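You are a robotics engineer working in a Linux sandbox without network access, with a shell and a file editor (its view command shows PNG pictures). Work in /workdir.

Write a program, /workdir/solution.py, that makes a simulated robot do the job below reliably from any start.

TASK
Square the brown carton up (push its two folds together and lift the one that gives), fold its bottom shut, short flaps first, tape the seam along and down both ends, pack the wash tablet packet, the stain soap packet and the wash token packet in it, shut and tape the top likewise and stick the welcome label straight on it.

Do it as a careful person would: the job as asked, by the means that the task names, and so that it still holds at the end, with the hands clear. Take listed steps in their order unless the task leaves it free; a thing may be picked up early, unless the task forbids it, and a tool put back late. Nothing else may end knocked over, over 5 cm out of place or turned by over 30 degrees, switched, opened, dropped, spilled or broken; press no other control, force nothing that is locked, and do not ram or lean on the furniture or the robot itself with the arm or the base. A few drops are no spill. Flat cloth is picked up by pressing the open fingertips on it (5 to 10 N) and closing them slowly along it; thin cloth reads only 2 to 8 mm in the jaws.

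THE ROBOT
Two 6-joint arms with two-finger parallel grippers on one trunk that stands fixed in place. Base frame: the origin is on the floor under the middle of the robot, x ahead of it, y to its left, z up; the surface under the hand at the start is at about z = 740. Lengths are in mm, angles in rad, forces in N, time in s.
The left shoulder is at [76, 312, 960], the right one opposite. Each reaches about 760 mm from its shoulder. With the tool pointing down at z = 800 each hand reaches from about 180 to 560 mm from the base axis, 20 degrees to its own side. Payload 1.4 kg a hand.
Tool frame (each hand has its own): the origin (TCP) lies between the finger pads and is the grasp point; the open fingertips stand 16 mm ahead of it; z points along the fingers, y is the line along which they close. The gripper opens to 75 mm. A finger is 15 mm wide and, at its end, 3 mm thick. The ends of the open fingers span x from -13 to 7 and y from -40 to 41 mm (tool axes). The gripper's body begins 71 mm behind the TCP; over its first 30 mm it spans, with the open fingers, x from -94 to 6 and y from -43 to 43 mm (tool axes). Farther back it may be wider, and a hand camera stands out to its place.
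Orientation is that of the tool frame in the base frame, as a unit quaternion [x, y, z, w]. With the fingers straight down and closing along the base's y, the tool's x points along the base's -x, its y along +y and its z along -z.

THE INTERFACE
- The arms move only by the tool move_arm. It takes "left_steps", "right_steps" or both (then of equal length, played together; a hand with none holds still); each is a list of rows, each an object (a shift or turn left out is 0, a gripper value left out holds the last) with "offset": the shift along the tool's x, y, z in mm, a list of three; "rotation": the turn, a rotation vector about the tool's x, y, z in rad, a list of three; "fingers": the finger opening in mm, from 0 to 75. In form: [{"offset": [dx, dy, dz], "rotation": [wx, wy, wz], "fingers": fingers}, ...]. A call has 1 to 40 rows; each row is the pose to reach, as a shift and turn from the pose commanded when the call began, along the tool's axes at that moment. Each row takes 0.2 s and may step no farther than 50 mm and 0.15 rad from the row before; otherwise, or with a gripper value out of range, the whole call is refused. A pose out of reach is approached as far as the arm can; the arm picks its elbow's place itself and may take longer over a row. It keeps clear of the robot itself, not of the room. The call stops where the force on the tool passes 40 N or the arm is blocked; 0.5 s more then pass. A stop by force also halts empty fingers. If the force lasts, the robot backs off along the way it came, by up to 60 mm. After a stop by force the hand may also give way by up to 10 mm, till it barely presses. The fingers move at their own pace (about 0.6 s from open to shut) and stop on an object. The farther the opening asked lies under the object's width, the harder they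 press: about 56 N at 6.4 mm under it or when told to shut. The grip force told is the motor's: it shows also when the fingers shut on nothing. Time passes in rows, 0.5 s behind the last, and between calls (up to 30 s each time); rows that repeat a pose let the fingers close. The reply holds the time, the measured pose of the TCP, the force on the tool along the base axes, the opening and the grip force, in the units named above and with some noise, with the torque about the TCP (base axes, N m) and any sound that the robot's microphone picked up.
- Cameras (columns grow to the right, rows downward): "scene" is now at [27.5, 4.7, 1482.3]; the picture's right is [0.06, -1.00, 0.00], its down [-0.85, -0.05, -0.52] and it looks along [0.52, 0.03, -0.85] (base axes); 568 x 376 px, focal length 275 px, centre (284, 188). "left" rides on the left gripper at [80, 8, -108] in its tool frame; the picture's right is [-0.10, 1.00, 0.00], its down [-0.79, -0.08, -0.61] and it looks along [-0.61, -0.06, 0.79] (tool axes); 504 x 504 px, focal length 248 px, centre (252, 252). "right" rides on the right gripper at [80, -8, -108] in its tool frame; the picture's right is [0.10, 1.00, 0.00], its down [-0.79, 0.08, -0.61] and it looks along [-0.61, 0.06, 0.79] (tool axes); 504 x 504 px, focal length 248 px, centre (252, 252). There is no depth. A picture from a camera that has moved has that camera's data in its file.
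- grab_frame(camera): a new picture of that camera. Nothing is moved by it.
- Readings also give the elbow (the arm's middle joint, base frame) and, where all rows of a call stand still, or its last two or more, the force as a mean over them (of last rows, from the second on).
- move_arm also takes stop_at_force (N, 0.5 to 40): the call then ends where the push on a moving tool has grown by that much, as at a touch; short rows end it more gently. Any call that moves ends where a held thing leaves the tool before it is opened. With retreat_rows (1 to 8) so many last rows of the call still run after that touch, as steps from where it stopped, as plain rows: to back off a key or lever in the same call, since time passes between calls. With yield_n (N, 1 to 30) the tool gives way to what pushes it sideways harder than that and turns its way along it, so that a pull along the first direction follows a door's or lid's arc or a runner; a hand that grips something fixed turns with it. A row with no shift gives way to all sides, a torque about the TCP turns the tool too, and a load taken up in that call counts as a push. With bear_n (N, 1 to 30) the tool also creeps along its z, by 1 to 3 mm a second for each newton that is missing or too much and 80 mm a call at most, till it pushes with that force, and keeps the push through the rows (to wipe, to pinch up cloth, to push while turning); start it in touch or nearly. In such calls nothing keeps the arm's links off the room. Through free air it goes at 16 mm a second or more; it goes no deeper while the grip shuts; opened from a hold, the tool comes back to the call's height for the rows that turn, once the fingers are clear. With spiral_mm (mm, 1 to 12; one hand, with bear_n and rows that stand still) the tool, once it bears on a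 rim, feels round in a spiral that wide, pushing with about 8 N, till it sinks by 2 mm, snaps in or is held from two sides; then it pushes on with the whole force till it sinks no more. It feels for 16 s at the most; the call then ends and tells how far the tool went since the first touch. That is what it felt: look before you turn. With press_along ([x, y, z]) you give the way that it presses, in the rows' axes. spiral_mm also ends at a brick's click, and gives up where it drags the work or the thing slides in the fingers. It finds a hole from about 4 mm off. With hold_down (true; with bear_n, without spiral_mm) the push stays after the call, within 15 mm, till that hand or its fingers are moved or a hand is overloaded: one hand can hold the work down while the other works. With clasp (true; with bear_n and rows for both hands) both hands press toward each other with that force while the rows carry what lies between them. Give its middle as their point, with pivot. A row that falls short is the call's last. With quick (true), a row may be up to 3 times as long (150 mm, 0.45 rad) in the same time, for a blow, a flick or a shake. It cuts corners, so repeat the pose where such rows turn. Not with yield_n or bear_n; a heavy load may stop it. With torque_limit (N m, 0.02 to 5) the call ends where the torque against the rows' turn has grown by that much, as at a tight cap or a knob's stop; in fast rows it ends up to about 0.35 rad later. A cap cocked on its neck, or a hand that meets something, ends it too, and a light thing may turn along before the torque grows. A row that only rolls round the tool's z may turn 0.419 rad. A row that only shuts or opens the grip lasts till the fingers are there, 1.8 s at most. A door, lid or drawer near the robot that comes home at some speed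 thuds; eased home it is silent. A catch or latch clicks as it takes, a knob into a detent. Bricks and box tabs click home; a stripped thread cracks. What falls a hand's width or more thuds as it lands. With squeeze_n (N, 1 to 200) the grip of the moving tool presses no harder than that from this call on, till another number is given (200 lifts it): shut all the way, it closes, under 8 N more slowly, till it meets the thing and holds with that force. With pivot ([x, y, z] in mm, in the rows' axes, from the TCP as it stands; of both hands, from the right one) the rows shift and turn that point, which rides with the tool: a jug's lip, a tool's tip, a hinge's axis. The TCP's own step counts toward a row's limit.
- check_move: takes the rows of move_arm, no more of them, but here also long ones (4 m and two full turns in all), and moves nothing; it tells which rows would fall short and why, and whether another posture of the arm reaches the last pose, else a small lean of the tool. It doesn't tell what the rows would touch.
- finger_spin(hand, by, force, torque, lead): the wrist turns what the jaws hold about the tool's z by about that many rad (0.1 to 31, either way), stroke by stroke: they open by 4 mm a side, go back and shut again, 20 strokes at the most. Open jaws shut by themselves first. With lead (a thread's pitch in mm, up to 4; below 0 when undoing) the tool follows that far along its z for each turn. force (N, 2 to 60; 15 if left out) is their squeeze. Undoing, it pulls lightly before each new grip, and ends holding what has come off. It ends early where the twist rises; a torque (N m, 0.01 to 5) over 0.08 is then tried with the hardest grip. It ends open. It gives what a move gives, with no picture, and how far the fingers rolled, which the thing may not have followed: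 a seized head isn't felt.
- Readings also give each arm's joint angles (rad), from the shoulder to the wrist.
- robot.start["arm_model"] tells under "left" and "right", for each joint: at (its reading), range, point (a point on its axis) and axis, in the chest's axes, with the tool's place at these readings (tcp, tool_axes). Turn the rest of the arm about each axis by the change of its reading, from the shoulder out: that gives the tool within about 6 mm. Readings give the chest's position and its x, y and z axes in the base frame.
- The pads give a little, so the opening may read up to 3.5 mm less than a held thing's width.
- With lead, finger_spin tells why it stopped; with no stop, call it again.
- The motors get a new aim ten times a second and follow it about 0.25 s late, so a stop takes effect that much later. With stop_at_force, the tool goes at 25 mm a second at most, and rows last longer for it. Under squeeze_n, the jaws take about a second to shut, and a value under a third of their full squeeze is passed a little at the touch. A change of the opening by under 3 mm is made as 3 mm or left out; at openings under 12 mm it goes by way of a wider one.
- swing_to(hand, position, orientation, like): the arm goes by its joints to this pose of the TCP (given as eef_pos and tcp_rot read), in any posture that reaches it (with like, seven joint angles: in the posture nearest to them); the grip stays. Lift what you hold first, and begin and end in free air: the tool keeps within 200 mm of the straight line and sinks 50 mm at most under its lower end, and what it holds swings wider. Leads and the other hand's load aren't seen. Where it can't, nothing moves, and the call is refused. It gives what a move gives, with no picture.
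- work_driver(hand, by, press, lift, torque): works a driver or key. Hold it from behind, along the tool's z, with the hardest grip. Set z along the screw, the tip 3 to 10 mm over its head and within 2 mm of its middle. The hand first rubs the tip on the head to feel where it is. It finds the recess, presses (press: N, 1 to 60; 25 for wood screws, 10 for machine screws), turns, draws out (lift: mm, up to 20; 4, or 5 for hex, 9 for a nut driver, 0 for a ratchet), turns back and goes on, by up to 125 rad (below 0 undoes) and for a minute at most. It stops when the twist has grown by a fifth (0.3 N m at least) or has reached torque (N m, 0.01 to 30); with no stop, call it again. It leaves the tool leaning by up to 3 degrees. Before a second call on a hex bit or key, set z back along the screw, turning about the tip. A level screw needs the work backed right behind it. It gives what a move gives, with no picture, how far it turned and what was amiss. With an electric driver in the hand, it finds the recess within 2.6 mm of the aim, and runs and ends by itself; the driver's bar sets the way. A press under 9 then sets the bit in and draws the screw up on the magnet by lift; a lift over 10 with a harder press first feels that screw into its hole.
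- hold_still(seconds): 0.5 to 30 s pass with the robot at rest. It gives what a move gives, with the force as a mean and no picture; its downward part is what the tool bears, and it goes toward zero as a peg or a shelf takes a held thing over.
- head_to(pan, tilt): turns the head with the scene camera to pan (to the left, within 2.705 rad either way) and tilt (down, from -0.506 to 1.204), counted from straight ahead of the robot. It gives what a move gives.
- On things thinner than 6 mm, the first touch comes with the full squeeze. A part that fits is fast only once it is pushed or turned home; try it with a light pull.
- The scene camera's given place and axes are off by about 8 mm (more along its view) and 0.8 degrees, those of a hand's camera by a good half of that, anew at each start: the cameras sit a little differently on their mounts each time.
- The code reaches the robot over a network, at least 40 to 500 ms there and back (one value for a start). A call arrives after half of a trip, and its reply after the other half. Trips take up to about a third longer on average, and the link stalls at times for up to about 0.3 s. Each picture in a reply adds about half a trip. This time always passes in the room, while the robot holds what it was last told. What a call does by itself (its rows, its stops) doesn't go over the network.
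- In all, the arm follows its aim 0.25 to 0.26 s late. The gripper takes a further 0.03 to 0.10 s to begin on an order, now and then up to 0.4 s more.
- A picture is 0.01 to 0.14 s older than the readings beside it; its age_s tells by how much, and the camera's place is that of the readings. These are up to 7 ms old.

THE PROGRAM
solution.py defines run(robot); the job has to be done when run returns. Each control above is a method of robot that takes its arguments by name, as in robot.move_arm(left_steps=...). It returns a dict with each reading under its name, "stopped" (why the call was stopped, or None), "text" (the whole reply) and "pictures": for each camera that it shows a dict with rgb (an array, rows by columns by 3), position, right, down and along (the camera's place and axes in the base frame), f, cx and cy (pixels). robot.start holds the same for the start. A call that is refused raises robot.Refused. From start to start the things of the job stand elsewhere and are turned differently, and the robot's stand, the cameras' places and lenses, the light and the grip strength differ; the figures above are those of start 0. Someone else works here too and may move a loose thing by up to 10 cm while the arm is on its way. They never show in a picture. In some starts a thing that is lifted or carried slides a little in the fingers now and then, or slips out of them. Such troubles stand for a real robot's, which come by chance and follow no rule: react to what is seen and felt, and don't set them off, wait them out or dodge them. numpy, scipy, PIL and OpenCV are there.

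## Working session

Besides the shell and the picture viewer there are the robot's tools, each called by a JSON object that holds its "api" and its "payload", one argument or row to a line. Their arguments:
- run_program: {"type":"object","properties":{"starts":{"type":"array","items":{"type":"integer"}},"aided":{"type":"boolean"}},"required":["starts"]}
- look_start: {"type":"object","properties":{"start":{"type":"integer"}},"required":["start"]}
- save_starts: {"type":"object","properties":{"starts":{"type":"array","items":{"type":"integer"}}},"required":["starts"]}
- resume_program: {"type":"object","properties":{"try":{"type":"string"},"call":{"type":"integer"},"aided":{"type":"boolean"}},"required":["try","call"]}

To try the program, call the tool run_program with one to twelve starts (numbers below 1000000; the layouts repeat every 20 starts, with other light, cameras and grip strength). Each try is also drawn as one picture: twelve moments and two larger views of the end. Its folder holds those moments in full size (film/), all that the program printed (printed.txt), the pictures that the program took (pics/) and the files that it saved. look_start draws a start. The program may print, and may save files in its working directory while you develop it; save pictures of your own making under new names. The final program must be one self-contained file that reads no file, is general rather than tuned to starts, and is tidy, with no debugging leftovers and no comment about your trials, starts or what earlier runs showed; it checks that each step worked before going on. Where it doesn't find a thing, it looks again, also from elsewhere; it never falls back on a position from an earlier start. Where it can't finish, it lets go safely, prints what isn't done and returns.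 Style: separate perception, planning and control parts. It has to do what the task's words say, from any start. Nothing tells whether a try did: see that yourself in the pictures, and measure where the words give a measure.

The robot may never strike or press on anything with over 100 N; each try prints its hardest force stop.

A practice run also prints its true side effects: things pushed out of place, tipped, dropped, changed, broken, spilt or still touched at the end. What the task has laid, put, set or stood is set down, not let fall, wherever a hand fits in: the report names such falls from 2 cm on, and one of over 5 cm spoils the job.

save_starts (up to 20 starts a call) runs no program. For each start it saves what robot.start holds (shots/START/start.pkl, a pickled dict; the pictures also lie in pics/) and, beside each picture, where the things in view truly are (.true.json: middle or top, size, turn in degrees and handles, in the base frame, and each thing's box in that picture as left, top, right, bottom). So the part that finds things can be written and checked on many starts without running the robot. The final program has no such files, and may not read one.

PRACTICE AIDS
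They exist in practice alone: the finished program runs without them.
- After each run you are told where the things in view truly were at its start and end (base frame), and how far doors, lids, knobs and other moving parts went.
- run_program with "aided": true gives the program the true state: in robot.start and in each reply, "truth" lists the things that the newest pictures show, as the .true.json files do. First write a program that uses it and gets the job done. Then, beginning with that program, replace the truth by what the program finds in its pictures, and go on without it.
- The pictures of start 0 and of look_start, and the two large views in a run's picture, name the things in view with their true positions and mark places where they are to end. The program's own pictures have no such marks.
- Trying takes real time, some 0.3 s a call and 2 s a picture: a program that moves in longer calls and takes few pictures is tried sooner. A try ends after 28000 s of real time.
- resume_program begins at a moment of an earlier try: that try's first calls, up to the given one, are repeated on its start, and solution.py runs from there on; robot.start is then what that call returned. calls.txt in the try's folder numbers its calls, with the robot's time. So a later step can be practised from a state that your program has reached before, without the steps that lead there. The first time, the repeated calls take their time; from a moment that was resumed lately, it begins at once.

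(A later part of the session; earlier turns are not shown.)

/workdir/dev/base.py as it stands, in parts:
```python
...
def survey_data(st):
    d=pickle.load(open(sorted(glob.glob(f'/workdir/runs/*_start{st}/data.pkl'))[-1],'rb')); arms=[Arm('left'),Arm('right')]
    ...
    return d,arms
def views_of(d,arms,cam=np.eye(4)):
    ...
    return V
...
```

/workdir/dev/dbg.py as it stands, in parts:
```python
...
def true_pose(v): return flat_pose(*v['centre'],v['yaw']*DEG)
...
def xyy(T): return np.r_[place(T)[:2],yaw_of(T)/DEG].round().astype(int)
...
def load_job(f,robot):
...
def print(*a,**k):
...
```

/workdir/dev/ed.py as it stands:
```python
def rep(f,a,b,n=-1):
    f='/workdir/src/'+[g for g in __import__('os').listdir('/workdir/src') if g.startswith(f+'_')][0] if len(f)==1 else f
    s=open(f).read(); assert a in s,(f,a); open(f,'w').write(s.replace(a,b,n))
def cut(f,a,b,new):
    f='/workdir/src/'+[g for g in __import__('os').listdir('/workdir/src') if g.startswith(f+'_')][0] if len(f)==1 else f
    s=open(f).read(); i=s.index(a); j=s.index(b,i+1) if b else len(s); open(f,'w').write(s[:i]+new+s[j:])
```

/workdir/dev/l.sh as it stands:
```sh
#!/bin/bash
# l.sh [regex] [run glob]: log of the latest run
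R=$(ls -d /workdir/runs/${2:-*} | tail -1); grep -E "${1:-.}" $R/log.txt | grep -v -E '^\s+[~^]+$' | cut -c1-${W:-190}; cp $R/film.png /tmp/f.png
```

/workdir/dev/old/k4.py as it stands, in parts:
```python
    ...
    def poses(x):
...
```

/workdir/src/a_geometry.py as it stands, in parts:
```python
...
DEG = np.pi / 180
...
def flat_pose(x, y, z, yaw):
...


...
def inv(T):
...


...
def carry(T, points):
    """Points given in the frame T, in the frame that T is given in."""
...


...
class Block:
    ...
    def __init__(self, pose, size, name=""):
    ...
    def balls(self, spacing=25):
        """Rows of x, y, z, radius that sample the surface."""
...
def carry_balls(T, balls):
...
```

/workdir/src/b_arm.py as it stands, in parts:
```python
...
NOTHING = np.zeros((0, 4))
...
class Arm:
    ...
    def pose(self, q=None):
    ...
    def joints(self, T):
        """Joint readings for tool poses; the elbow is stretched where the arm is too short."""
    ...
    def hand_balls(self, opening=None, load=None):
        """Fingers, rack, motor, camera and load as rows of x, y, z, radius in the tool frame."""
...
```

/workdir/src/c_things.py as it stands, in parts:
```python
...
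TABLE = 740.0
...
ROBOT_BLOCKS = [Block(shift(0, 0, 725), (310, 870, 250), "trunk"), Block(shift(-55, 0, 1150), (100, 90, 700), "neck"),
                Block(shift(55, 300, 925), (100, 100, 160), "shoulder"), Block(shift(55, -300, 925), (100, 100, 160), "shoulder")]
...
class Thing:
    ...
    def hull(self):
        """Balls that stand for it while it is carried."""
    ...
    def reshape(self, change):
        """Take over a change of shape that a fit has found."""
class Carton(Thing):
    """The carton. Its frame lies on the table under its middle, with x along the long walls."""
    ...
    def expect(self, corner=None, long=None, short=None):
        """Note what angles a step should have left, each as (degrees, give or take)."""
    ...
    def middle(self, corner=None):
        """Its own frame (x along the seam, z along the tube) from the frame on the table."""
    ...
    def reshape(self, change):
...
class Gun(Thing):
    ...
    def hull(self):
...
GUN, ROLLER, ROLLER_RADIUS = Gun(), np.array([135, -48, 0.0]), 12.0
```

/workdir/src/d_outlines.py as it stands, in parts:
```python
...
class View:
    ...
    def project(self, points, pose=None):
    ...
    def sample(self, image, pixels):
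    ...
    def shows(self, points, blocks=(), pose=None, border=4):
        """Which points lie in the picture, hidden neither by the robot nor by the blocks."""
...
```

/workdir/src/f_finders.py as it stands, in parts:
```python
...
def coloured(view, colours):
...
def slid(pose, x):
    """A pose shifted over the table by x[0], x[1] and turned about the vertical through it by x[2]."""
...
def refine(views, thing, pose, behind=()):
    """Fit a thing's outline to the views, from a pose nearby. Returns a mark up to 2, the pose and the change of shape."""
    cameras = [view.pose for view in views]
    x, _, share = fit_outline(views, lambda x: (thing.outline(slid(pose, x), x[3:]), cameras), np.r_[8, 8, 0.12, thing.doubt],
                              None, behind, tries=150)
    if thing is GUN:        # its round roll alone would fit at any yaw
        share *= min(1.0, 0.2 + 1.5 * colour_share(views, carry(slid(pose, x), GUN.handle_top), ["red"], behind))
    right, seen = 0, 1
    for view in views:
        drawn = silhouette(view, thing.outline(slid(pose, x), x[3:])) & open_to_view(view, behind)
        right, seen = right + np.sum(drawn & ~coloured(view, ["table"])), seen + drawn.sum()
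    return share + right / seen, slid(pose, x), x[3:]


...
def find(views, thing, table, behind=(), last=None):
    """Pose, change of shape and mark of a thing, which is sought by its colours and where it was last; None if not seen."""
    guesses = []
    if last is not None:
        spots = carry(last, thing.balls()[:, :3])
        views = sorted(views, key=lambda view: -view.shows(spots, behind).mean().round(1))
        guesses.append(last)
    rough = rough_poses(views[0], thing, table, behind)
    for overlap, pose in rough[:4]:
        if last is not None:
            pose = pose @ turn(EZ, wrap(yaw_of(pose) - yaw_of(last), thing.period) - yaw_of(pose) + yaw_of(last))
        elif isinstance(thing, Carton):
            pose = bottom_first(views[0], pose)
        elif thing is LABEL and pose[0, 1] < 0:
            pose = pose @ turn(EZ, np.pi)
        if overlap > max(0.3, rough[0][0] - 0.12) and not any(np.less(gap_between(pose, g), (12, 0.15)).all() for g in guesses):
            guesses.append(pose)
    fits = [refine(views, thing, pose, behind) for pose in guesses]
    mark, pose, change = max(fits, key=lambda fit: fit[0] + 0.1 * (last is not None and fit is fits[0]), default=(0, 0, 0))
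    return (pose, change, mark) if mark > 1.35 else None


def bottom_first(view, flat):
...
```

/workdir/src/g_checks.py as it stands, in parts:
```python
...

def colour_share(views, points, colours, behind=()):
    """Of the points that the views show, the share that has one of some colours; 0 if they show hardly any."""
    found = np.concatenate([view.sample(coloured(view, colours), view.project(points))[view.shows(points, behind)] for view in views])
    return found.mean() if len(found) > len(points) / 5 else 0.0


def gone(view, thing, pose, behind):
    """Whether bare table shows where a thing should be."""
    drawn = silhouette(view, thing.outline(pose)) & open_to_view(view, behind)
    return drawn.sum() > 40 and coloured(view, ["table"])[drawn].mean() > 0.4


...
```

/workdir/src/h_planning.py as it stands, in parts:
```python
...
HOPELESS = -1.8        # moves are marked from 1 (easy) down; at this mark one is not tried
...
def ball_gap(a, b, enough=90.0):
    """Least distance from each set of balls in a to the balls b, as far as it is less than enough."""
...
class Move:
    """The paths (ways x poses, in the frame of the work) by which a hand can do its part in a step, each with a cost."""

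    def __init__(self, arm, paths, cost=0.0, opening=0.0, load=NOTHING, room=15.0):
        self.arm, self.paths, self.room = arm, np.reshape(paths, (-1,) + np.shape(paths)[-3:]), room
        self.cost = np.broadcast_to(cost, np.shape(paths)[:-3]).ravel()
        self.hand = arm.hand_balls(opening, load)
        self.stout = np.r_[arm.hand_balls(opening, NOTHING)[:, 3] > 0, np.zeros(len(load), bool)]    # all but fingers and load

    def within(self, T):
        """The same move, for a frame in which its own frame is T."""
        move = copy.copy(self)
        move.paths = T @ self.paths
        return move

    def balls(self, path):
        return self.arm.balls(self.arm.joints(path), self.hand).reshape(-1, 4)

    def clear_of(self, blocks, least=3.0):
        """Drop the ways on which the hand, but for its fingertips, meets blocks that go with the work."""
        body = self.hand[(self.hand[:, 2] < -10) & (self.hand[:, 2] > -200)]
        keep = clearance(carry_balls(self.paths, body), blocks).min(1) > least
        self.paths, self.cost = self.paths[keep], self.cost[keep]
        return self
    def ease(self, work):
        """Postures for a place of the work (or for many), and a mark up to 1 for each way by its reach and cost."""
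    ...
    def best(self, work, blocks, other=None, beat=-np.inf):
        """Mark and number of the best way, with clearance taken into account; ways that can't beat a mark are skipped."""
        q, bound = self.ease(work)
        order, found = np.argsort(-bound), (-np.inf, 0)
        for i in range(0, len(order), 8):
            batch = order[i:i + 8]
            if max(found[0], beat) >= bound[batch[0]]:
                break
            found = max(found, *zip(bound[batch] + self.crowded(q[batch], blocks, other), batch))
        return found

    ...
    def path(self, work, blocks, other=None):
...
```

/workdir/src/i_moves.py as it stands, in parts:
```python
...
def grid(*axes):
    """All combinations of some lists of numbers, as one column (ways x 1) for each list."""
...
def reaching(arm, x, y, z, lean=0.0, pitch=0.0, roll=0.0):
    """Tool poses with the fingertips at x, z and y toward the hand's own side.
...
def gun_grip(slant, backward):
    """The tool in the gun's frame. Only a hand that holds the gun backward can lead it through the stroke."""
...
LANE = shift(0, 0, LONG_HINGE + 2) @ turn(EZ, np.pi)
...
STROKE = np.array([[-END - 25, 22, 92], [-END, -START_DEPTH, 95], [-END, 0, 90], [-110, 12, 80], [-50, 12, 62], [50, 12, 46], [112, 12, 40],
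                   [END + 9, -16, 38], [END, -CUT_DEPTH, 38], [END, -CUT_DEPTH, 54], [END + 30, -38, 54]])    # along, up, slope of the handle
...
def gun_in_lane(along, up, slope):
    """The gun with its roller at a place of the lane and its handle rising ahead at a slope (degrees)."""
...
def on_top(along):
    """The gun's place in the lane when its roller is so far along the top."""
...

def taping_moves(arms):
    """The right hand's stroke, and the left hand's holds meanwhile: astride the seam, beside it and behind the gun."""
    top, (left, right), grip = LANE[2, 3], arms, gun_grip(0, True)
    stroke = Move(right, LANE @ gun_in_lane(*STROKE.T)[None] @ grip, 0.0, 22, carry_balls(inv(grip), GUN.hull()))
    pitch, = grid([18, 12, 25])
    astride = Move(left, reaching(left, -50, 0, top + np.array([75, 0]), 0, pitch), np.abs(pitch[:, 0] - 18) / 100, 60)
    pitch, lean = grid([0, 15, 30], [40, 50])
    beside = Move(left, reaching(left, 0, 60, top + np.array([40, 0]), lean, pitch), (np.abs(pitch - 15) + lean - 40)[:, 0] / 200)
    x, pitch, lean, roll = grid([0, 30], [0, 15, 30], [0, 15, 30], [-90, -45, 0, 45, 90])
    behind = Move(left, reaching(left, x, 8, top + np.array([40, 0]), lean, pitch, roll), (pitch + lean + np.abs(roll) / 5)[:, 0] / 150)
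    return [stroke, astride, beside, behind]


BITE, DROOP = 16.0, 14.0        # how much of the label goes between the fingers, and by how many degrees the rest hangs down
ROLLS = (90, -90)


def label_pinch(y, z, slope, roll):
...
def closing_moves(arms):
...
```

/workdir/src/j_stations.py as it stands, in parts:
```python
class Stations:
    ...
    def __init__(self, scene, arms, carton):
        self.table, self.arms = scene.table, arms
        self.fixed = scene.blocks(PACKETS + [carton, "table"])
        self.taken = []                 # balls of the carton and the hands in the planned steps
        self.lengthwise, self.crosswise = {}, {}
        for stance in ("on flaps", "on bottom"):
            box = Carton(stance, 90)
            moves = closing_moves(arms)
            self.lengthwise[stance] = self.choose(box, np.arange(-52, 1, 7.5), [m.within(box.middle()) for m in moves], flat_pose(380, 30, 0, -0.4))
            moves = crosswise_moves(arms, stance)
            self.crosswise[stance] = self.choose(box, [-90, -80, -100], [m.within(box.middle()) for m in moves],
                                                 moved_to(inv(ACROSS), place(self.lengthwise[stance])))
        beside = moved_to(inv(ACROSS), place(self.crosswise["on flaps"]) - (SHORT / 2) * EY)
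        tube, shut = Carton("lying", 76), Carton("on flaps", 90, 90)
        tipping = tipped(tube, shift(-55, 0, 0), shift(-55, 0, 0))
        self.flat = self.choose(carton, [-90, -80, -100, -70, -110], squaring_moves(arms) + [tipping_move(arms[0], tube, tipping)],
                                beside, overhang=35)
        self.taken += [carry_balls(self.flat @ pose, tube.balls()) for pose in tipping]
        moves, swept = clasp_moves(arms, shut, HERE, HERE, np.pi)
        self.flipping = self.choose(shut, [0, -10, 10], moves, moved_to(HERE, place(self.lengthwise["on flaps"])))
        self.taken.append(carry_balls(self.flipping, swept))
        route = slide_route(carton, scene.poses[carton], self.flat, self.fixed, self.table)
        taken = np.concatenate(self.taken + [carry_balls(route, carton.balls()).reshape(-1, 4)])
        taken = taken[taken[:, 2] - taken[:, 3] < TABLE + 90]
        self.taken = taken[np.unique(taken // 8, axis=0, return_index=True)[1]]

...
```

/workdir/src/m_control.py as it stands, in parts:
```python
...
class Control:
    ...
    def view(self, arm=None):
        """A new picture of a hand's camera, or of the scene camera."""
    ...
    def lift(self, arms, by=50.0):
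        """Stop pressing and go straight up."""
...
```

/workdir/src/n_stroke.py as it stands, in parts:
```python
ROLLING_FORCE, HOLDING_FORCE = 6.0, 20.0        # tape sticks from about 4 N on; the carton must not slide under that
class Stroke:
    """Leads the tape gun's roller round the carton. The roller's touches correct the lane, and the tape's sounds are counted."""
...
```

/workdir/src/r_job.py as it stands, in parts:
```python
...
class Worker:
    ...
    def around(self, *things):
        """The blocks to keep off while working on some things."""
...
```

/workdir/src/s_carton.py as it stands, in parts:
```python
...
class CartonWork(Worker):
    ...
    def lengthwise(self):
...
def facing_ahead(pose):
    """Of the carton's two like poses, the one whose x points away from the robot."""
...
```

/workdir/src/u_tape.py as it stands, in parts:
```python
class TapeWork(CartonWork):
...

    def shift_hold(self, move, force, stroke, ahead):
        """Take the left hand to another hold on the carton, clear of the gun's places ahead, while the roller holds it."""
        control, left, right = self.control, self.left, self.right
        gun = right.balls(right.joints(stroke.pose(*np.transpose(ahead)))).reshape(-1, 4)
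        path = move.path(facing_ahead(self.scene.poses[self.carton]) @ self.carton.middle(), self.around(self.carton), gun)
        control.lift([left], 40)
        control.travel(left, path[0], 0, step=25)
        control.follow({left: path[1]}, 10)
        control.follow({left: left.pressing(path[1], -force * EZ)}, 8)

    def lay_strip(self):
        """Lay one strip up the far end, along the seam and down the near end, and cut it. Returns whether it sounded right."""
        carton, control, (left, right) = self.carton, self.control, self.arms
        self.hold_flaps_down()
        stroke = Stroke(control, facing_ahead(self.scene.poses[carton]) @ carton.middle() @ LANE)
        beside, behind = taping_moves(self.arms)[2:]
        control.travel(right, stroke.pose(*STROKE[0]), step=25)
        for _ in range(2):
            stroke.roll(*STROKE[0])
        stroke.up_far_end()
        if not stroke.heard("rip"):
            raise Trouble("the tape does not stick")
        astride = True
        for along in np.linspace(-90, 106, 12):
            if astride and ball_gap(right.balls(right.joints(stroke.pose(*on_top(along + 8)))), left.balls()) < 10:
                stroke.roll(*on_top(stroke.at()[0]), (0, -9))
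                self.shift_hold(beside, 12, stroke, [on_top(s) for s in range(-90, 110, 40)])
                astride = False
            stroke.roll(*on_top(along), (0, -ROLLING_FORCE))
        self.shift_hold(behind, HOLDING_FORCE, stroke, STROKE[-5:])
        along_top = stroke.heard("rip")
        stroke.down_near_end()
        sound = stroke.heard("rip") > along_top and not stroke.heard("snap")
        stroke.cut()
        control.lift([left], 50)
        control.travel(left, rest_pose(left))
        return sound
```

```bash
cd /workdir/dev; for s in 15 16; do W=150 ./l.sh . 093_start$s | grep -B6 -E 'HALT' | grep -v -E "held err|box " ; W=150 ./l.sh 'SEE.* carton' 093_start$s | tail -14 | cut -c1-75 | paste - -; done; cat > t_gap2.py <<'E'
from base import *
import glob
for f in ['093_start15/ck_fetch_gun_401','093_start15/ck_fetch_gun_601','093_start16/ck_fetch_gun_375']:
    f=glob.glob('/workdir/runs/'+f[:-3]+'*')[0] if not os.path.exists('/workdir/runs/'+f+'.pkl') else '/workdir/runs/'+f+'.pkl'
    job=load_job(f,None)[0]; L,R=job.arms; car=job.carton; car.expect(long=(89,2))
    P=facing_ahead(job.scene.poses[car])@car.middle(); print(f,xyy(P),'station',[xyy(s) for s in job.stations.lengthwise.values()])
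    st=Stroke(job.control,P@LANE); behind=taping_moves(job.arms)[3]
    G=R.balls(R.joints(st.pose(*STROKE[-5:].T)))
    q,b=behind.ease(P); B=L.balls(q,behind.hand)
    gaps=np.array([[ball_gap(B[i,1],g) for g in G] for i in range(len(B))])
    m,w=behind.best(P,job.around(car),G.reshape(-1,4),HOPELESS); print('chosen',w,round(m,2),gaps[w].round(),'best gap',gaps.min(1).max().round(),[ (i,round(b[i],2),gaps[i].min().round()) for i in np.argsort(-gaps.min(1))[:5]])
    D=np.linalg.norm(B[w,1][:,None,:3]-G[0][None,:,:3],axis=-1)-B[w,1][:,None,3]-G[0][None,:,3]; i,j=np.unravel_index(D.argmin(),D.shape); print(' left ball',i-len(B[w,1]),B[w,1][i].round(),'right',j,len(G[0]),G[0][j].round())
E
python3 t_gap2.py 2>&1 | sed 's/np.float64//g;s/np.int64//g'
```

```text
   #250 t381 l [ 207 -100  881] lag [0 2 0] F [-1  4  1] w 43.8 m0.66
   #251 t382 l [ 207 -103  880] lag [0 2 0] F [-1  1  0] w 43.8 m0.67
   #252 t384 l [ 208 -107  884] lag [ 2 -2  4] F [ 0 -3  0] w 20.5 m0.67
   #253 t385 l [ 224 -103  901] lag [-156   11 -107] F [-1  0 -2] w 19.8 m0.72
   HALT stopped in row 5 (left hand): the held thing left the tool; the commanded pose is now the measured one gap 90
--
   #291 t446 l [278  97 884] lag [ 0 -3  5] F [-2 -1  4] w 38.7 m0.52
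   #291 t446 r [298 -92 885] lag [5 7 6] F [2 3 3] w 41.0 m0.59
   #292 t449 l [277 102 882] lag [-1 -6  7] F [ 0 -2  0] w 28.8 m0.54
   #292 t449 r [298 -98 882] lag [4 8 7] F [0 1 0] w 28.5 m0.60
   HALT stopped in row 5 (right hand): the held thing left the tool; the commanded pose is now the measured one gap 53
   #293 t450 l [278 103 882] lag [ 0 -5  6] F [ 0 -1  4] w 28.5 m0.54
   #293 t450 r [298 -99 881] lag [5 7 6] F [1 2 3] w 28.2 m0.62
   #294 t452 l [277 108 881] lag [-1  0  5] F [ 0  0 -1] w 16.6 m0.53
   #294 t452 r [ 298 -104  881] lag [5 2 6] F [0 0 0] w 16.6 m0.61
   HALT stopped in row 1 (right hand): the held thing left the tool; the commanded pose is now the measured one gap 58
   #295 t454 l [276 110 880] lag [-2  2  0] F [0 1 0] w 10.9 m0.53
   #295 t454 r [ 298 -107  881] lag [ 0 -3  0] F [1 0 1] w 9.6 m0.60
   HALT stopped in row 1 (right hand): the held thing left the tool; the commanded pose is now the measured one gap 58
--
  roll [106.4   0.3  14.9] [106.  12.  41.] (0, -6.0) ['rip']
   #444 t678 l [412  94 957] lag [-1  0 -2] F [ 1  0 -1] w 0.0 m0.54
   #445 t682 l [418  33 963] lag [2 1 4] F [ 2 -2  1] w 0.0 m0.33
   #446 t684 l [415  32 919] lag [-1  0  0] F [ 2 -1  1] w 0.0 m0.42
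   #447 t686 l [414  35 914] lag [ 34 -33  58] F [ 1  0 19] w 0.0 m0.42
   #448 t688 r [ 188  163 1080] lag [ 2 -4 -2] F [ 0 -1 -4] w 21.8 m0.79
   HALT right hand out of reach, approached as far as the arm can: row 8 (row 8: the arm would meet the other arm; short by 6.0 mm and 0.017 rad) gap 
--
PRINT Trouble (tape the bottom): a move ended early: right hand out of reach, approached as far as the arm can: row 8 (row 8: the arm would meet the o
STEP recover
   #449 t691 l [418  28 921] lag [ 5 -6  7] F [ 0 -1  2] w 19.8 m0.42
   #450 t692 l [407  37 954] lag [-1  0 -4] F [-3  2 -3] w 19.8 m0.36
   #451 t694 r [ 189  162 1119] lag [ 1 -1 39] F [ 0  0 -5] w 21.8 m0.77
   HALT right hand out of reach, approached as far as the arm can: row 6 (row 6: the arm would meet the other arm; short by 3.0 mm and 0.017 rad) gap 
   #452 t695 r [ 188  156 1132] lag [11 15 32] F [ 0  1 -5] w 21.8 m0.78
   HALT right hand out of reach, approached as far as the arm can: row 2 (row 2: the arm would meet the other arm; short by 6.0 mm and 0.0 rad) gap 13
--
   #544 t858 l [411  85 955] lag [ 0 -1 -2] F [-1  0 -2] w 0.0 m0.31
   #545 t863 l [416  25 964] lag [2 1 5] F [ 4 -2  1] w 0.0 m0.32
   #546 t864 l [414  25 919] lag [0 1 0] F [ 2 -1  1] w 0.0 m0.41
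   #547 t867 l [412  27 914] lag [ 34 -34  59] F [-1  0 18] w 0.0 m0.41
   #548 t869 r [ 186  155 1080] lag [ 4 -4 -2] F [ 0 -1 -4] w 21.8 m0.75
   HALT right hand out of reach, approached as far as the arm can: row 8 (row 8: the arm would meet the other arm; short by 5.0 mm and 0.017 rad) gap 
SEE #475 carton 1.58 [387  37 -26] [91 85 89 26 91] err [-4.2 -0.7  0.4] z8	SEE #492 carton 1.62 [383  29 -26] [90 85 89 60 90] err [-5.6 -1.3 -0.7] z8
SEE #504 carton 1.76 [385  32 -26] [92 86 89 75 90] err [-4.4  1.1 -0.4] z8	SEE #511 carton 1.83 [384  30 -26] [92 88 89 89 90] err [-4.4  1.5 -0.9] z8
SEE #571 carton 1.70 [386  33 -25] [93 62 88 87 89] err [-2.7  0.8  0.1] z8	SEE #577 carton 1.60 [385  30 -25] [91 66 88 23 90] err [-4.3 -1.4  0.5] z8
SEE #592 carton 1.61 [379  21 -25] [90 60 88 58 89] err [-4.8 -1.6 -0.1] z8	SEE #604 carton 1.71 [380  24 -25] [92 61 88 77 89] err [-4.5  1.3 -0.4] z8
SEE #612 carton 1.83 [380  23 -26] [92 88 88 89 89] err [-3.8  1.7 -1. ] z8	SEE #679 carton 1.79 [381  22 -24] [93 88 88 88 89] err [-2.9  1.   0.3] z8
SEE #682 carton 1.77 [381  23 -24] [93 98 88 95 88] err [-2.8  1.1  0.3] z8	SEE #694 carton 1.77 [380  24 -25] [92 63 88 86 88] err [-3.6  2.3 -0.3] z8
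SEE #702 carton 1.84 [379  22 -25] [93 89 88 88 88] err [-4.   1.8 -0.6] z8	SEE #767 carton 1.77 [381  21 -24] [93 90 88 87 88] err [-2.5  0.8  0.1] z8
   #233 t390 l [261  96 886] lag [ 0 -5  7] F [-1  1  2] w 42.1 m0.53
   #233 t390 r [267 -93 886] lag [2 5 7] F [2 3 4] w 40.3 m0.51
   #234 t393 l [260 102 883] lag [-1 -7  8] F [0 0 0] w 28.6 m0.55
   #234 t393 r [266 -98 883] lag [0 7 8] F [0 0 1] w 28.6 m0.53
   HALT stopped in row 5 (right hand): the held thing left the tool; the commanded pose is now the measured one gap 49
   #235 t395 l [261 103 883] lag [ 0 -6  8] F [-1 -1  4] w 28.6 m0.55
   #235 t395 r [267 -99 882] lag [2 6 7] F [0 0 3] w 28.6 m0.53
   #236 t397 l [259 107 882] lag [-1 -2  7] F [ 1 -1  0] w 17.9 m0.54
   #236 t397 r [ 266 -103  882] lag [1 2 6] F [ 0 -1  0] w 18.5 m0.52
   HALT stopped in row 1 (left hand): the held thing left the tool; the commanded pose is now the measured one gap 52
   #237 t398 l [258 111 882] lag [-1  4  0] F [0 1 1] w 9.9 m0.53
   #237 t398 r [ 266 -107  882] lag [ 0 -3  0] F [1 0 1] w 11.4 m0.51
   HALT stopped in row 1 (left hand): the held thing left the tool; the commanded pose is now the measured one gap 55
--
  roll [107.   -0.2  15.9] [106.  12.  41.] (0, -6.0) ['rip']
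   #507 t851 l [415  92 957] lag [ 0 -1 -1] F [-3  0 -1] w 0.0 m0.53
   #508 t856 l [420  33 962] lag [3 2 3] F [-4  3 -3] w 0.0 m0.32
   #509 t857 l [418  31 919] lag [0 0 0] F [1 0 1] w 0.0 m0.41
   #510 t860 l [416  33 914] lag [ 34 -34  58] F [-1  2 19] w 0.0 m0.41
   #511 t862 r [ 191  164 1081] lag [ 4 -5 -2] F [ 0 -1 -4] w 21.8 m0.79
   HALT right hand out of reach, approached as far as the arm can: row 7 (row 7: the arm would meet the other arm; short by 3.0 mm and 0.017 rad) gap 
--
   #675 t1186 l [413  94 955] lag [-2  0 -4] F [-2  0 -1] w 0.0 m0.54
   #676 t1190 l [421  33 962] lag [3 0 3] F [0 0 1] w 0.0 m0.33
   #677 t1192 l [417  34 918] lag [-1  1 -1] F [ 3 -3  2] w 0.0 m0.42
   #678 t1195 l [415  38 914] lag [ 33 -32  58] F [-2  2 18] w 0.0 m0.41
   #679 t1197 r [ 189  165 1083] lag [ 4 -4 -1] F [ 0 -2 -3] w 21.8 m0.79
   HALT right hand out of reach, approached as far as the arm can: row 7 (row 7: the arm would meet the other arm; short by 4.0 mm and 0.017 rad) gap 
SEE #348 carton 1.77 [392  37 -27] [93 48 91 48 90] err [-2.6  2.2 -0.1] z8	SEE #377 carton 1.88 [391  37 -27] [93 45 91 47 89] err [-4.1  2.2  0.2] z8
SEE #384 carton 1.76 [388  38 -27] [93 88 91 87 89] err [-6.5  3.2 -0.2] z8	SEE #451 carton 1.76 [388  38 -27] [93 89 91 88 89] err [-4.   1.6  0.5] z8
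SEE #454 carton 1.76 [388  38 -27] [93 85 91 88 89] err [-4.1  1.6  0.4] z8	SEE #466 carton 1.79 [388  38 -27] [92 86 91 87 89] err [-3.8  1.7 -0.3] z8
SEE #474 carton 1.91 [387  38 -27] [92 88 91 88 90] err [-4.7  1.9 -0. ] z8	SEE #532 carton 1.75 [389  41 -26] [92 85 90 87 90] err [-4.   1.2  0.1] z8
SEE #544 carton 1.82 [389  41 -27] [92 87 90 87 90] err [-4.4  1.4 -0.3] z8	SEE #552 carton 1.88 [388  41 -27] [92 88 90 88 91] err [-4.8  1.7 -0.6] z8
SEE #618 carton 1.75 [389  40 -26] [93 89 90 88 90] err [-3.8  1.9  0.6] z8	SEE #621 carton 1.74 [389  40 -26] [93 86 90 88 90] err [-3.9  1.9  0.6] z8
SEE #635 carton 1.81 [388  40 -27] [92 86 90 87 90] err [-4.   1.9 -0. ] z8	SEE #642 carton 1.89 [388  39 -27] [92 89 90 88 91] err [-4.6  2.  -0.1] z8
/workdir/runs/093_start15/ck_fetch_gun_401.pkl [386  34 -27] station [array([386,  30, -22]), array([398,  45, -30])]
chosen 61 0.84 [18. 20. 24. 18. 17.] best gap 45.0 [((55), (-0.02), (45.0)), ((10), (0.28), (45.0)), ((70), (0.58), (44.0)), ((56), (-3.52), (37.0)), ((5), (0.27), (34.0))]
 left ball -1 [ 166.  224. 1143.   40.] right 169 199 [ 116.  171. 1131.   17.]
/workdir/runs/093_start15/ck_fetch_gun_601.pkl [379  21 -25] station [array([386,  30, -22]), array([398,  45, -30])]
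chosen 61 0.84 [20. 41. 44. 18. 36.] best gap 64.0 [((55), (0.21), (64.0)), ((70), (0.58), (56.0)), ((65), (0.68), (53.0)), ((50), (0.07), (51.0)), ((10), (0.48), (49.0))]
 left ball -15 [ 298.    9. 1034.   22.] right 173 199 [ 267.   73. 1042.   30.]
/workdir/runs/093_start16/ck_fetch_gun_374.pkl [392  37 -27] station [array([386,  30, -22]), array([434,  90, -22])]
chosen 61 0.78 [12. 15. 19. 16. 12.] best gap 41.0 [((55), (-0.15), (41.0)), ((10), (0.17), (40.0)), ((70), (0.58), (38.0)), ((56), (-3.81), (33.0)), ((42), (0.6), (29.0))]
 left ball -1 [ 170.  225. 1143.   40.] right 169 199 [ 122.  176. 1131.   17.]
```

```bash
cd /workdir/dev; sed -n '/^def reaching/,/^def hovering/p;/^def crosswise_moves/,$p' ../src/i_moves.py; sed -n '/^def clearance/,/^def orientations/p' ../src/h_planning.py; cat > t_gap3.py <<'E'
from base import *
job=load_job('/workdir/runs/093_start15/ck_fetch_gun_401.pkl',None)[0]; L,R=job.arms
stroke,astride,beside,behind=taping_moves(job.arms)
top=LANE[2,3]
x, y, pitch, lean, roll = grid([-20,10, 40],[8,35,55], [0, 15, 30], [0, 15, 30], [-90, -45, 0, 45, 90])
rich = Move(L, reaching(L, x, y, top + np.array([40, 0]), lean, pitch, roll), (pitch + lean + np.abs(roll) / 5)[:, 0] / 150)
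for stance in ('on flaps','on bottom'):
  box=Carton(stance,90); print(stance)
  for yaw in (-37,-30,-22,-15,-7):
    for X in (360,390,420,450):
      row=''
      for Y in (-40,-10,20,50):
        P=flat_pose(X,Y,TABLE,yaw*DEG)@box.middle()
        ms=[m.best(P,ROBOT_BLOCKS)[0] for m in closing_moves(job.arms)]
        q=R.joints(P@stroke.paths[0,-5:]); G=R.balls(q,stroke.hand); G0=R.balls(q,R.hand_balls(22,NOTHING)); G0[...,3]+=25
        G=np.concatenate([G,G0],1).reshape(-1,4)
        out=[]
        for mv in (behind,rich):
            ql,b=mv.ease(P); ok=np.flatnonzero(b>0.35); 
            g=[ball_gap(L.balls(ql[i,1],mv.hand),G) for i in ok]; out.append(max(g,default=-99))
        row+=' | %5.2f %3d %3d'%(min(ms),*out)
      print(yaw,X,row)
E
python3 t_gap3.py
```

```text
def reaching(arm, x, y, z, lean=0.0, pitch=0.0, roll=0.0):
    """Tool poses with the fingertips at x, z and y toward the hand's own side.

    The hand leans out to that side and back toward the robot, and rolls about its fingers; angles are in degrees.
    """
    return (shift(x, arm.side * np.asarray(y), z) @ turn(EY, -np.asarray(pitch) * DEG) @ turn(EX, -arm.side * np.asarray(lean) * DEG)
            @ DOWN @ turn(EZ, arm.side * np.asarray(roll) * DEG) @ inv(TIP))


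def hovering(paths, first=60.0, last=None):
def crosswise_moves(arms, stance):
    """All that is done while the seam runs from left to right."""
    return short_flap_moves(arms) + [packing_move(arms[0], packet) for packet in PACKETS if stance == "on bottom"]


def closing_moves(arms):
    return taping_moves(arms) + long_flap_moves(arms[0]) + long_flap_moves(arms[1])


def clearance(balls, blocks, other=None):
    """Least distance from each set of balls to the blocks and to the other balls."""
    least = np.full(balls.shape[:-2], 200.0)
    low, high = balls[..., :3].reshape(-1, 3).min(0) - 100, balls[..., :3].reshape(-1, 3).max(0) + 100
    for block in blocks:
        corners = block.corners()
        if (corners.max(0) > low).all() and (corners.min(0) < high).all():
            least = np.minimum(least, (block.distance(balls[..., :3]) - balls[..., 3]).min(-1))
    if other is not None:
        least = np.minimum(least, ball_gap(balls, other))
    return least


def ball_gap(a, b, enough=90.0):
    """Least distance from each set of balls in a to the balls b, as far as it is less than enough."""
    gaps = np.full(a.shape[:-1], enough + a[..., 3].max())
    for radius in np.unique(b[:, 3]):
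        centres = KDTree(b[b[:, 3] == radius, :3], balanced_tree=False)
        gaps = np.minimum(gaps, centres.query(a[..., :3], distance_upper_bound=gaps.max() + radius)[0] - radius)
    return (gaps - a[..., 3]).min(-1)


def orientations(axis, cone, step=10 * DEG, rolls=24):
on flaps
-37 360  | -2.69  42  50 | -2.98  26  38 | -3.10   8  19 | -3.21  -9   2
-37 390  |  0.70  32  46 |  0.70  14  28 |  0.70  -1  11 |  0.70  -7  -7
-37 420  |  0.45  25  37 |  0.50   5  19 |  0.51  -1   5 |  0.48 -11 -12
-37 450  | -3.39  14  25 | -3.26   5  16 | -0.23   0   2 | -3.28 -10  -9
-30 360  | -3.53  56  79 | -3.53  56  64 | -3.60  37  49 | -3.77  22  33
-30 390  |  0.80  56  73 |  0.80  50  54 |  0.80  32  44 |  0.80  14  25
-30 420  |  0.79  49  65 |  0.78  43  50 |  0.74  24  37 |  0.70   5  19
-30 450  |  0.56  36  58 |  0.59  31  40 |  0.59  16  29 |  0.56   3  11
-22 360  |  0.47  74  90 | -2.99  74  86 | -3.01  59  79 | -3.01  52  62
-22 390  |  0.80  59  86 |  0.84  59  79 |  0.90  56  75 |  0.90  48  56
-22 420  |  0.80  56  79 |  0.80  56  79 |  0.84  56  69 |  0.81  44  50
-22 450  |  0.74  42  79 |  0.80  56  79 |  0.80  56  62 |  0.80  40  50
-15 360  | -3.22  64  90 | -2.91  79  90 | -0.08  74  90 |  0.31  71  84
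-15 390  |  0.58  74  90 |  0.84  74  90 |  0.90  74  90 |  0.90  66  81
-15 420  |  0.62  48  86 |  0.80  74  86 |  0.84  74  84 |  0.82  59  79
-15 450  |  0.62  56  79 |  0.54  56  79 |  0.42  56  79 |  0.24  56  79
-7 360  | -3.91  79  90 | -3.85  79  90 | -3.57  79  90 | -3.31  79  90
-7 390  | -3.58  59  86 |  0.47  64  90 |  0.75  79  90 |  0.76  78  90
-7 420  | -3.21  59  86 |  0.52  59  90 |  0.37  74  90 |  0.13  74  90
-7 450  | -4.46  42  86 | -3.44  42  86 | -3.44  74  86 | -3.44  74  86
on bottom
-37 360  | -3.10  47  61 | -3.13  31  46 | -3.06  21  32 | -5.69  12  22
-37 390  |  0.57  36  50 |  0.78  27  39 |  0.80  18  26 |  0.74   7  15
-37 420  |  0.58  31  46 |  0.70  24  33 |  0.70  16  25 |  0.66   4  11
-37 450  |  0.24  30  40 |  0.30  24  31 |  0.31  15  25 |  0.28   7  11
-30 360  | -4.21  74  86 | -4.01  58  76 | -3.83  52  64 | -3.79  39  51
-30 390  |  0.30  61  84 |  0.50  56  68 |  0.70  38  53 |  0.90  25  37
-30 420  |  0.30  56  76 |  0.50  46  61 |  0.71  31  43 |  0.80  22  29
-30 450  |  0.33  45  62 |  0.52  41  53 |  0.70  31  40 |  0.70  22  26
-22 360  | -3.51  79  90 | -3.78  74  90 | -3.61  74  86 | -3.41  61  77
-22 390  | -3.00  74  90 |  0.19  74  90 |  0.38  69  85 |  0.59  56  74
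-22 420  | -2.99  59  86 |  0.19  74  86 |  0.39  62  80 |  0.59  52  65
-22 450  | -2.96  56  79 |  0.22  59  79 |  0.42  56  76 |  0.62  44  58
-15 360  | -7.00  79  90 | -6.85  79  90 | -0.95  79  90 | -0.37  74  90
-15 390  | -3.97  64  90 | -3.06  79  90 |  0.12  76  90 |  0.31  74  90
-15 420  | -3.36  74  90 | -3.05  74  90 |  0.13  74  90 |  0.33  74  86
-15 450  | -3.18  59  86 | -3.01  74  86 |  0.17  74  86 |  0.36  72  86
-7 360  | -18.96  79  90 | -7.60  79  90 | -7.45  79  90 | -7.27  79  90
-7 390  | -18.30  79  90 | -4.69  79  90 | -3.14  79  90 | -2.97  79  90
-7 420  | -16.13  64  86 | -4.14  79  90 | -3.12  79  90 | -2.94  79  90
-7 450  | -13.38  59  90 | -3.58  59  90 | -3.06  74  90 |  0.09  74  90
```

```bash
cd /workdir/dev; sed -n '/^def hovering/,/^def flat_sliding_moves/p' ../src/i_moves.py; sed -n '1,28p' ../src/h_planning.py; grep -n "drag_packet" -A7 ../runs/09[0-2]*/log.txt | grep -v -E "box" | cut -c1-150 | head -40; cat > t_gun3.py <<'E'
from base import *
for st in map(int,sys.argv[1:]):
    d,arms=survey_data(st)
    V=views_of(d,arms); t=d['truth']; g=[v for n,v in t.items() if 'gun' in n][0]; T=true_pose(g)
    out=[]
    for v in V['scene'][:1]+V['right']+V['left']:
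        p=carry(T,GUN.handle_top)
        if v.shows(p).mean()>0.5:
            m,P,_=refine([v],GUN,T); p=carry(P,GUN.handle_top)
            out.append('%.1f%s'%(colour_share([v],p,['red']),np.median(v.sample(v.tones,v.project(p)),0).round(2)))
    print(st,*out[:6])
E
python3 t_gun3.py 0 1 2 3 4 5 6 7 8 9
```

```text
def hovering(paths, first=60.0, last=None):
    """Paths that begin, and may end, some way above."""
    ends = [shift(0, 0, last) @ paths[..., -1:, :, :]] if last else []
    return np.concatenate([shift(0, 0, first) @ paths[..., :1, :, :], paths] + ends, -3)


def packet_grips(packet, tilts, leans=(0,), alongs=(0,), depth=22.0):
    """Ways of holding a packet by its long sides, in its own frame, and their costs."""
    tilt, lean, along, flip = (column[:, 0] for column in grid(tilts, leans, alongs, [0, 180]))
    tips = shift(along, 0, packet.size[2] / 2 - depth) @ turn(EY, -tilt * DEG) @ turn(EX, lean * DEG)
    return turn(EZ, flip * DEG) @ tips @ DOWN @ inv(TIP), np.abs(tilt - tilts[0]) / 150 + np.abs(lean) / 40


def gun_grip(slant, backward):
    """The tool in the gun's frame. Only a hand that holds the gun backward can lead it through the stroke."""
    return frame([-50, -16, -6], np.array([np.sin(slant * DEG), 0, -np.cos(slant * DEG)]), EX if backward else -EX)


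def carrying_move(arm, thing, route):
    """Take a packet or the gun and carry it just above the table along a route."""
    if thing is GUN:
        slants = np.array([15, 0, 30, 45, -15])
        grips, cost = np.array([gun_grip(slant, False) for slant in slants]), np.abs(slants - 10) / 150
    else:
        grips, cost = packet_grips(thing, [0, -15, 15, -30, 30, -45, 45], [0, -10, 10])
    return Move(arm, hovering(route @ grips[:, None], 60, 60), cost, thing.opening, room=10)


def picking_move(arm, packet):
    """Take a packet from straight above, high up, so that the fingers will find room beside the others in the carton."""
    grips, cost = packet_grips(packet, [0], depth=PACKING_DEPTH)
    return Move(arm, hovering(grips[:, None], 70), cost, packet.opening, room=10)


def packing_move(arm, packet):
    """Lower a packet into the carton, whose seam runs from left to right.

    The hand fits only in the middle, and the short flaps will sweep the ends. So the first packet is pushed to the near
    wall afterwards, the second goes beyond it with the hand leaning, and the small one goes on the second.
    """
    x, under, pitch = {TABLETS: (0, 0, 0), SOAP: (27, 0, 15), TOKENS: (22, SOAP.size[2], 9)}[packet]
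    low = FLOOR + under + packet.size[2] - PACKING_DEPTH + packet.width / 2 * np.sin(pitch * DEG)
    early = grid([0, 10, 20])[0] * [1, 0.3, 0, 0]
    z = np.array([LONG_HINGE + FLAP + 32, LONG_HINGE + 10, low + 30, low])
    paths = reaching(arm, x * np.array([0.7, 0.7, 0.9, 1]), 0, z, early, pitch + early / 2, 90)
    return Move(arm, paths, early[:, 0] / 100, packet.width + 9).within(ACROSS)


def stowing_move(arm):
    """Push the first packet, with shut fingers, from the middle of the carton to its near wall."""
    x, z, pitch = np.array([[0, 50, 0], [48, 50, 15], [48, 17, 15], [-14, 17, 4], [0, 22, 4]]).T
    return Move(arm, reaching(arm, x, 0, FLOOR + z, 0, pitch, 90)[None]).within(ACROSS)


def dragging_move(arm, packet, route):
    """Press on a packet that is too far to grip and draw it along a route."""
    ahead = unit(place(route[-1]) - place(route[0]))
    hands, tilts = orientations(-EZ, 70 * DEG)
    spots = shift(place(route) + 0.2 * packet.size[1] * ahead + packet.size[2] / 2 * EZ)
    return Move(arm, hovering(spots @ hands[:, None] @ inv(TIP), 40, 40), tilts / 2, room=8)


def flat_sliding_moves(arms, route):
# ======================================================================================================================
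# Planning
# ======================================================================================================================


HOPELESS = -1.8        # moves are marked from 1 (easy) down; at this mark one is not tried


class Scene:
    """Where the table and the things are, as last seen."""

    def __init__(self):
        self.table, self.poses = None, {}
        self.unseen = [Block(shift(600, 0, 780), (800, 1400, 80)), Block(shift(800, 100, 870), (460, 700, 280))] + self.sides(-480, 460)

    @staticmethod
    def sides(right, left):
        """Nothing is known of the room beside the table, so the arms keep out of it."""
        return [Block(shift(0, y, 1000), (700, 200, 2000), "room") for y in (right - 190, left + 190)]

    def blocks(self, without=()):
        """All that the arms must keep off, but for some things or the table."""
        things = [b for thing, pose in self.poses.items() if thing not in without for b in thing.blocks(pose)]
        return things + self.unseen + [b.grown(8) for b in ROBOT_BLOCKS] + ([] if "table" in without else [TABLE_BLOCK])

    def outlines(self, without=()):
        return [b for thing, pose in self.poses.items() if thing not in without for b in thing.outline(pose)]

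../runs/090_start10/log.txt:79:STEP drag_packet wash token packet
../runs/090_start10/log.txt-80-   #77 t151 l [666  75 813] lag [0 0 3] F [-6  2  1] w 0.8 m0.33
../runs/090_start10/log.txt-82-SEE #79 wash token packet 1.96 [671  68  59] err [-6.7  1.7  0.1]
../runs/090_start10/log.txt-83-   #80 t153 l [668  73 774] lag [0 0 4] F [0 1 0] w 0.8 m0.33
../runs/090_start10/log.txt-85-   #81 t158 l [583 187 742] lag [10 -9  9] F [ 2 -2  2] w 0.8 m0.57
--
../runs/090_start10/log.txt:89:STEP drag_packet wash token packet
../runs/090_start10/log.txt-90-   #85 t162 l [648  92 812] lag [0 1 2] F [-5  3  0] w 0.8 m0.30
../runs/090_start10/log.txt-92-SEE #87 wash token packet 1.70 [652  83  60] err [-5.4  1.9  1.2]
../runs/090_start10/log.txt-93-   #88 t163 l [649  90 811] lag [0 1 1] F [-2  1 -1] w 0.8 m0.29
../runs/090_start10/log.txt-94-SEE #90 wash token packet 1.68 [652  82  60] err [-5.   1.1  1.2]
../runs/090_start10/log.txt-95-   #91 t165 l [650  88 776] lag [1 0 6] F [ 5 -3 -1] w 0.8 m0.30
../runs/090_start10/log.txt-96-   #92 t170 l [578 188 741] lag [ 6 -9  3] F [-1 -1  2] w 0.8 m0.29
--
../runs/090_start10/log.txt:100:STEP drag_packet wash token packet
../runs/090_start10/log.txt-101-   #96 t174 l [629 109 811] lag [0 3 1] F [-6  2 -1] w 0.8 m0.35
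../runs/090_start10/log.txt-102-SEE #98 wash token packet 1.90 [631 100  60] err [-6.4 -0.3  1.4]
../runs/090_start10/log.txt-103-   #99 t176 l [628 106 774] lag [1 0 4] F [0 1 1] w 0.8 m0.37
../runs/090_start10/log.txt-105-   #100 t180 l [559 180 741] lag [ 4 -7  2] F [ 3 -2  1] w 0.8 m0.48
../runs/090_start10/log.txt-107-   #101 t182 l [556 180 785] lag [-3  0 -6] F [ 0  0 -2] w 0.8 m0.48
0 1.0[ 2.9  0.9 -0. ] 0.0[2.8 0.  0.2] 0.0[ 3.2  0.3 -0.1] 0.0[ 3.1  0.  -0. ]
1 1.0[ 2.9  0.9 -0. ] 0.0[ 2.7  0.4 -0.1] 0.0[ 3.1  0.3 -0.1] 0.0[ 3.1  0.3 -0.1]
2 1.0[ 2.9  0.9 -0. ] 0.0[2.1 1.5 0. ] 0.0[ 2.4  1.  -0. ]
3 1.0[ 2.9  0.9 -0. ] 0.0[ 2.2  0.6 -0.1] 0.0[ 2.4  0.5 -0.1]
4 1.0[ 3.   0.8 -0. ] 0.0[ 2.6  0.5 -0.1]
5 1.0[ 2.9  0.9 -0. ] 0.0[ 2.   1.4 -0. ]
6 1.0[ 2.9  0.9 -0.1] 0.1[ 2.6  1.  -0. ] 0.0[ 2.7  0.4 -0.1] 0.0[ 3. -0. -0.]
7 1.0[ 2.9  0.7 -0. ] 0.0[2.4 1.4 0.1] 0.0[3.2 0.1 0.2] 0.0[3.  0.2 0.2]
8 1.0[2.8 1.  0. ] 0.0[ 2.1  0.7 -0.1] 0.0[ 2.3  0.4 -0.1] 0.0[ 2.2  0.4 -0.1]
9 1.0[ 2.8  0.9 -0. ] 0.0[3.2 0.1 0.3] 0.0[3.  0.  0.1]
```

```bash
cd /workdir/dev; python3 - <<'E'
from ed import *
rep('f','''    if thing is GUN:        # its round roll alone would fit at any yaw
        share *= min(1.0, 0.2 + 1.5 * colour_share(views, carry(slid(pose, x), GUN.handle_top), ["red"], behind))
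''','')
rep('f','''    fits = [refine(views, thing, pose, behind) for pose in guesses]
''','''    fits = [refine(views, thing, pose, behind) for pose in guesses]
    if thing is GUN:        # its round roll fits at any yaw, so a new pose has to show the handle
        fits = [fit for fit, pose in zip(fits, guesses)
                if pose is last or colour_share(views, carry(fit[1], GUN.handle_top), ["red"], behind) > 0.5]
''')
cut('g','def colour_share','def gone','''def colour_share(views, points, colours, behind=()):
    """The greatest share of some points that has one of some colours, in any view that shows a good part of them."""
    found = [view.sample(coloured(view, colours), view.project(points))[view.shows(points, behind)] for view in views]
    return max((shown.mean() for shown in found if len(shown) > len(points) / 3), default=0.0)


''')
# the other hand's move meanwhile
rep('h','''    def __init__(self, arm, paths, cost=0.0, opening=0.0, load=NOTHING, room=15.0):
        self.arm, self.paths, self.room = arm, np.reshape(paths, (-1,) + np.shape(paths)[-3:]), room
''','''    def __init__(self, arm, paths, cost=0.0, opening=0.0, load=NOTHING, room=15.0, meanwhile=None):
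        self.arm, self.paths, self.room = arm, np.reshape(paths, (-1,) + np.shape(paths)[-3:]), room
        self.meanwhile = meanwhile      # a move of the other hand, with one way, that this one has to leave room for
''')
rep('h','''        move.paths = T @ self.paths
        return move
''','''        move.paths, move.meanwhile = T @ self.paths, self.meanwhile and self.meanwhile.within(T)
        return move
''')
rep('h','''    def balls(self, path):
        return self.arm.balls(self.arm.joints(path), self.hand).reshape(-1, 4)
''','''    def balls(self, path):
        return self.arm.balls(self.arm.joints(path), self.hand).reshape(-1, 4)

    def claimed(self, work):
        """The balls of its first way, with the margin that the robot keeps between its own arms."""
        q = self.arm.joints(work @ self.paths[0])
        return np.concatenate([self.arm.balls(q, self.hand), self.arm.balls(q, self.bare) + [0, 0, 0, 35]], 1).reshape(-1, 4)
''')
rep('h','''        self.hand = arm.hand_balls(opening, load)
        self.stout = np.r_[arm.hand_balls(opening, NOTHING)[:, 3] > 0, np.zeros(len(load), bool)]    # all but fingers and load
''','''        self.hand, self.bare = arm.hand_balls(opening, load), arm.hand_balls(opening, NOTHING)
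        self.stout = np.r_[self.bare[:, 3] > 0, np.zeros(len(load), bool)]      # all but fingers and load
''')
rep('h','''        q, bound = self.ease(work)
        order, found''','''        q, bound = self.ease(work)
        other = self.meanwhile.claimed(work) if self.meanwhile else other
        order, found''')
cut('i','def taping_moves','BITE, DROOP','''def taping_moves(arms):
    """The right hand's stroke, and the left hand's holds meanwhile: astride the seam, beside it and behind the gun."""
    top, (left, right), grip = LANE[2, 3], arms, gun_grip(0, True)
    stroke, over_top, down_end = (Move(right, LANE @ gun_in_lane(*np.transpose(places))[None] @ grip, 0.0, 22, carry_balls(inv(grip), GUN.hull()))
                                  for places in (STROKE, [on_top(along) for along in range(-90, 111, 40)], STROKE[-5:]))
    pitch, = grid([18, 12, 25])
    astride = Move(left, reaching(left, -50, 0, top + np.array([75, 0]), 0, pitch), np.abs(pitch[:, 0] - 18) / 100, 60)
    pitch, lean = grid([0, 15, 30], [40, 50])
    beside = Move(left, reaching(left, 0, 60, top + np.array([40, 0]), lean, pitch), (np.abs(pitch - 15) + lean - 40)[:, 0] / 200,
                  meanwhile=over_top)
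    x, y, pitch, lean, roll = grid([0, 30], [8, 30], [0, 15, 30], [0, 15, 30], [-90, -45, 0, 45, 90])
    behind = Move(left, reaching(left, x, y, top + np.array([40, 0]), lean, pitch, roll), (y / 2 + pitch + lean + np.abs(roll) / 5)[:, 0] / 150,
                  room=25, meanwhile=down_end)
    return [stroke, astride, beside, behind]


''')
cut('u','    def shift_hold','        control.lift([left], 40)','''    def shift_hold(self, move, force):
        """Take the left hand to another hold on the carton while the roller holds it."""
        control, left = self.control, self.left
        path = move.path(facing_ahead(self.scene.poses[self.carton]) @ self.carton.middle(), self.around(self.carton))
''')
rep('u','self.shift_hold(beside, 12, stroke, [on_top(s) for s in range(-90, 110, 40)])','self.shift_hold(beside, 12)')
rep('u','self.shift_hold(behind, HOLDING_FORCE, stroke, STROKE[-5:])','self.shift_hold(behind, HOLDING_FORCE)')
rep('j','flat_pose(380, 30, 0, -0.4))','flat_pose(390, 30, 0, -0.3))')
rep('j','np.arange(-52, 1, 7.5)','np.arange(-45, -4, 5)')
E
cat > t_gap3.py <<'E'
from base import *
job=load_job('/workdir/runs/093_start15/ck_fetch_gun_401.pkl',None)[0]; L,R=job.arms
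M=closing_moves(job.arms)
for stance in ('on flaps','on bottom'):
  box=Carton(stance,90); print(stance)
  for yaw in (-30,-25,-20,-15,-10):
    for X in (390,420):
      row=''
      for Y in (-10,20,50,80):
        P=flat_pose(X,Y,TABLE,yaw*DEG)@box.middle()
        ms=[m.best(P,ROBOT_BLOCKS)[0] for m in M]
        row+=' | %5.2f %5.2f %5.2f'%(min(ms[:2]+ms[4:]),*ms[2:4])
      print(yaw,X,row)
E
python3 t_gap3.py
```

```text
on flaps
-30 390  |  0.80  0.93  0.75 |  0.80  0.93  0.65 |  0.80  0.93  0.34 |  0.70 -0.07 -3.34
-30 420  |  0.78  0.93  0.68 |  0.74  0.93  0.54 |  0.70  0.93 -0.18 |  0.70 -0.56 -4.05
-25 390  |  0.90  1.00  0.71 |  0.90  1.00  0.75 |  0.81  0.95  0.71 |  0.80  0.93  0.40
-25 420  |  0.82  0.93  0.68 |  0.80  0.93  0.75 |  0.80  0.93  0.62 |  0.77  0.93  0.25
-20 390  |  0.98  1.00  0.71 |  1.00  1.00  0.81 |  0.90  1.00  0.78 |  0.90  1.00  0.75
-20 420  |  0.90  1.00  0.71 |  0.90  1.00  0.71 |  0.90  1.00  0.75 |  0.80  0.93  0.68
-15 390  |  0.88  1.00  0.71 |  1.00  1.00  0.81 |  1.00  1.00  0.81 |  0.92  1.00  0.80
-15 420  |  0.92  1.00  0.71 |  0.93  1.00  0.71 |  0.82  1.00  0.81 |  0.67  1.00  0.75
-10 390  |  0.61  1.00  0.71 |  0.92  1.00  0.79 |  0.94  1.00  0.81 |  0.79  1.00  0.81
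-10 420  |  0.66  1.00  0.68 |  0.61  1.00  0.71 |  0.45  1.00  0.79 |  0.20  1.00  0.81
on bottom
-30 390  |  0.50  1.00  0.80 |  0.70  1.00  0.76 |  0.90  1.00  0.67 | -4.29  0.98  0.30
-30 420  |  0.50  0.93  0.75 |  0.71  0.95  0.68 |  0.80  1.00  0.59 |  0.80  0.78 -0.24
-25 390  |  0.30  1.00  0.81 |  0.50  1.00  0.85 |  0.71  1.00  0.85 |  0.90  1.00  0.74
-25 420  |  0.31  1.00  0.81 |  0.51  1.00  0.76 |  0.71  1.00  0.75 |  0.86  1.00  0.65
-20 390  |  0.11  1.00  0.81 |  0.31  1.00  0.81 |  0.51  1.00  0.91 |  0.71  1.00  0.89
-20 420  |  0.12  1.00  0.81 |  0.31  1.00  0.81 |  0.51  1.00  0.85 |  0.72  1.00  0.84
-15 390  | -3.06  1.00  0.81 |  0.12  1.00  0.82 |  0.31  1.00  0.91 |  0.51  1.00  0.91
-15 420  | -3.05  1.00  0.81 |  0.13  1.00  0.81 |  0.33  1.00  0.81 |  0.53  1.00  0.86
-10 390  | -3.26  1.00  0.81 | -3.05  1.00  0.86 |  0.13  1.00  0.91 |  0.33  1.00  0.91
-10 420  | -3.20  1.00  0.77 | -3.03  1.00  0.81 |  0.15  1.00  0.81 |  0.35  1.00  0.90
```

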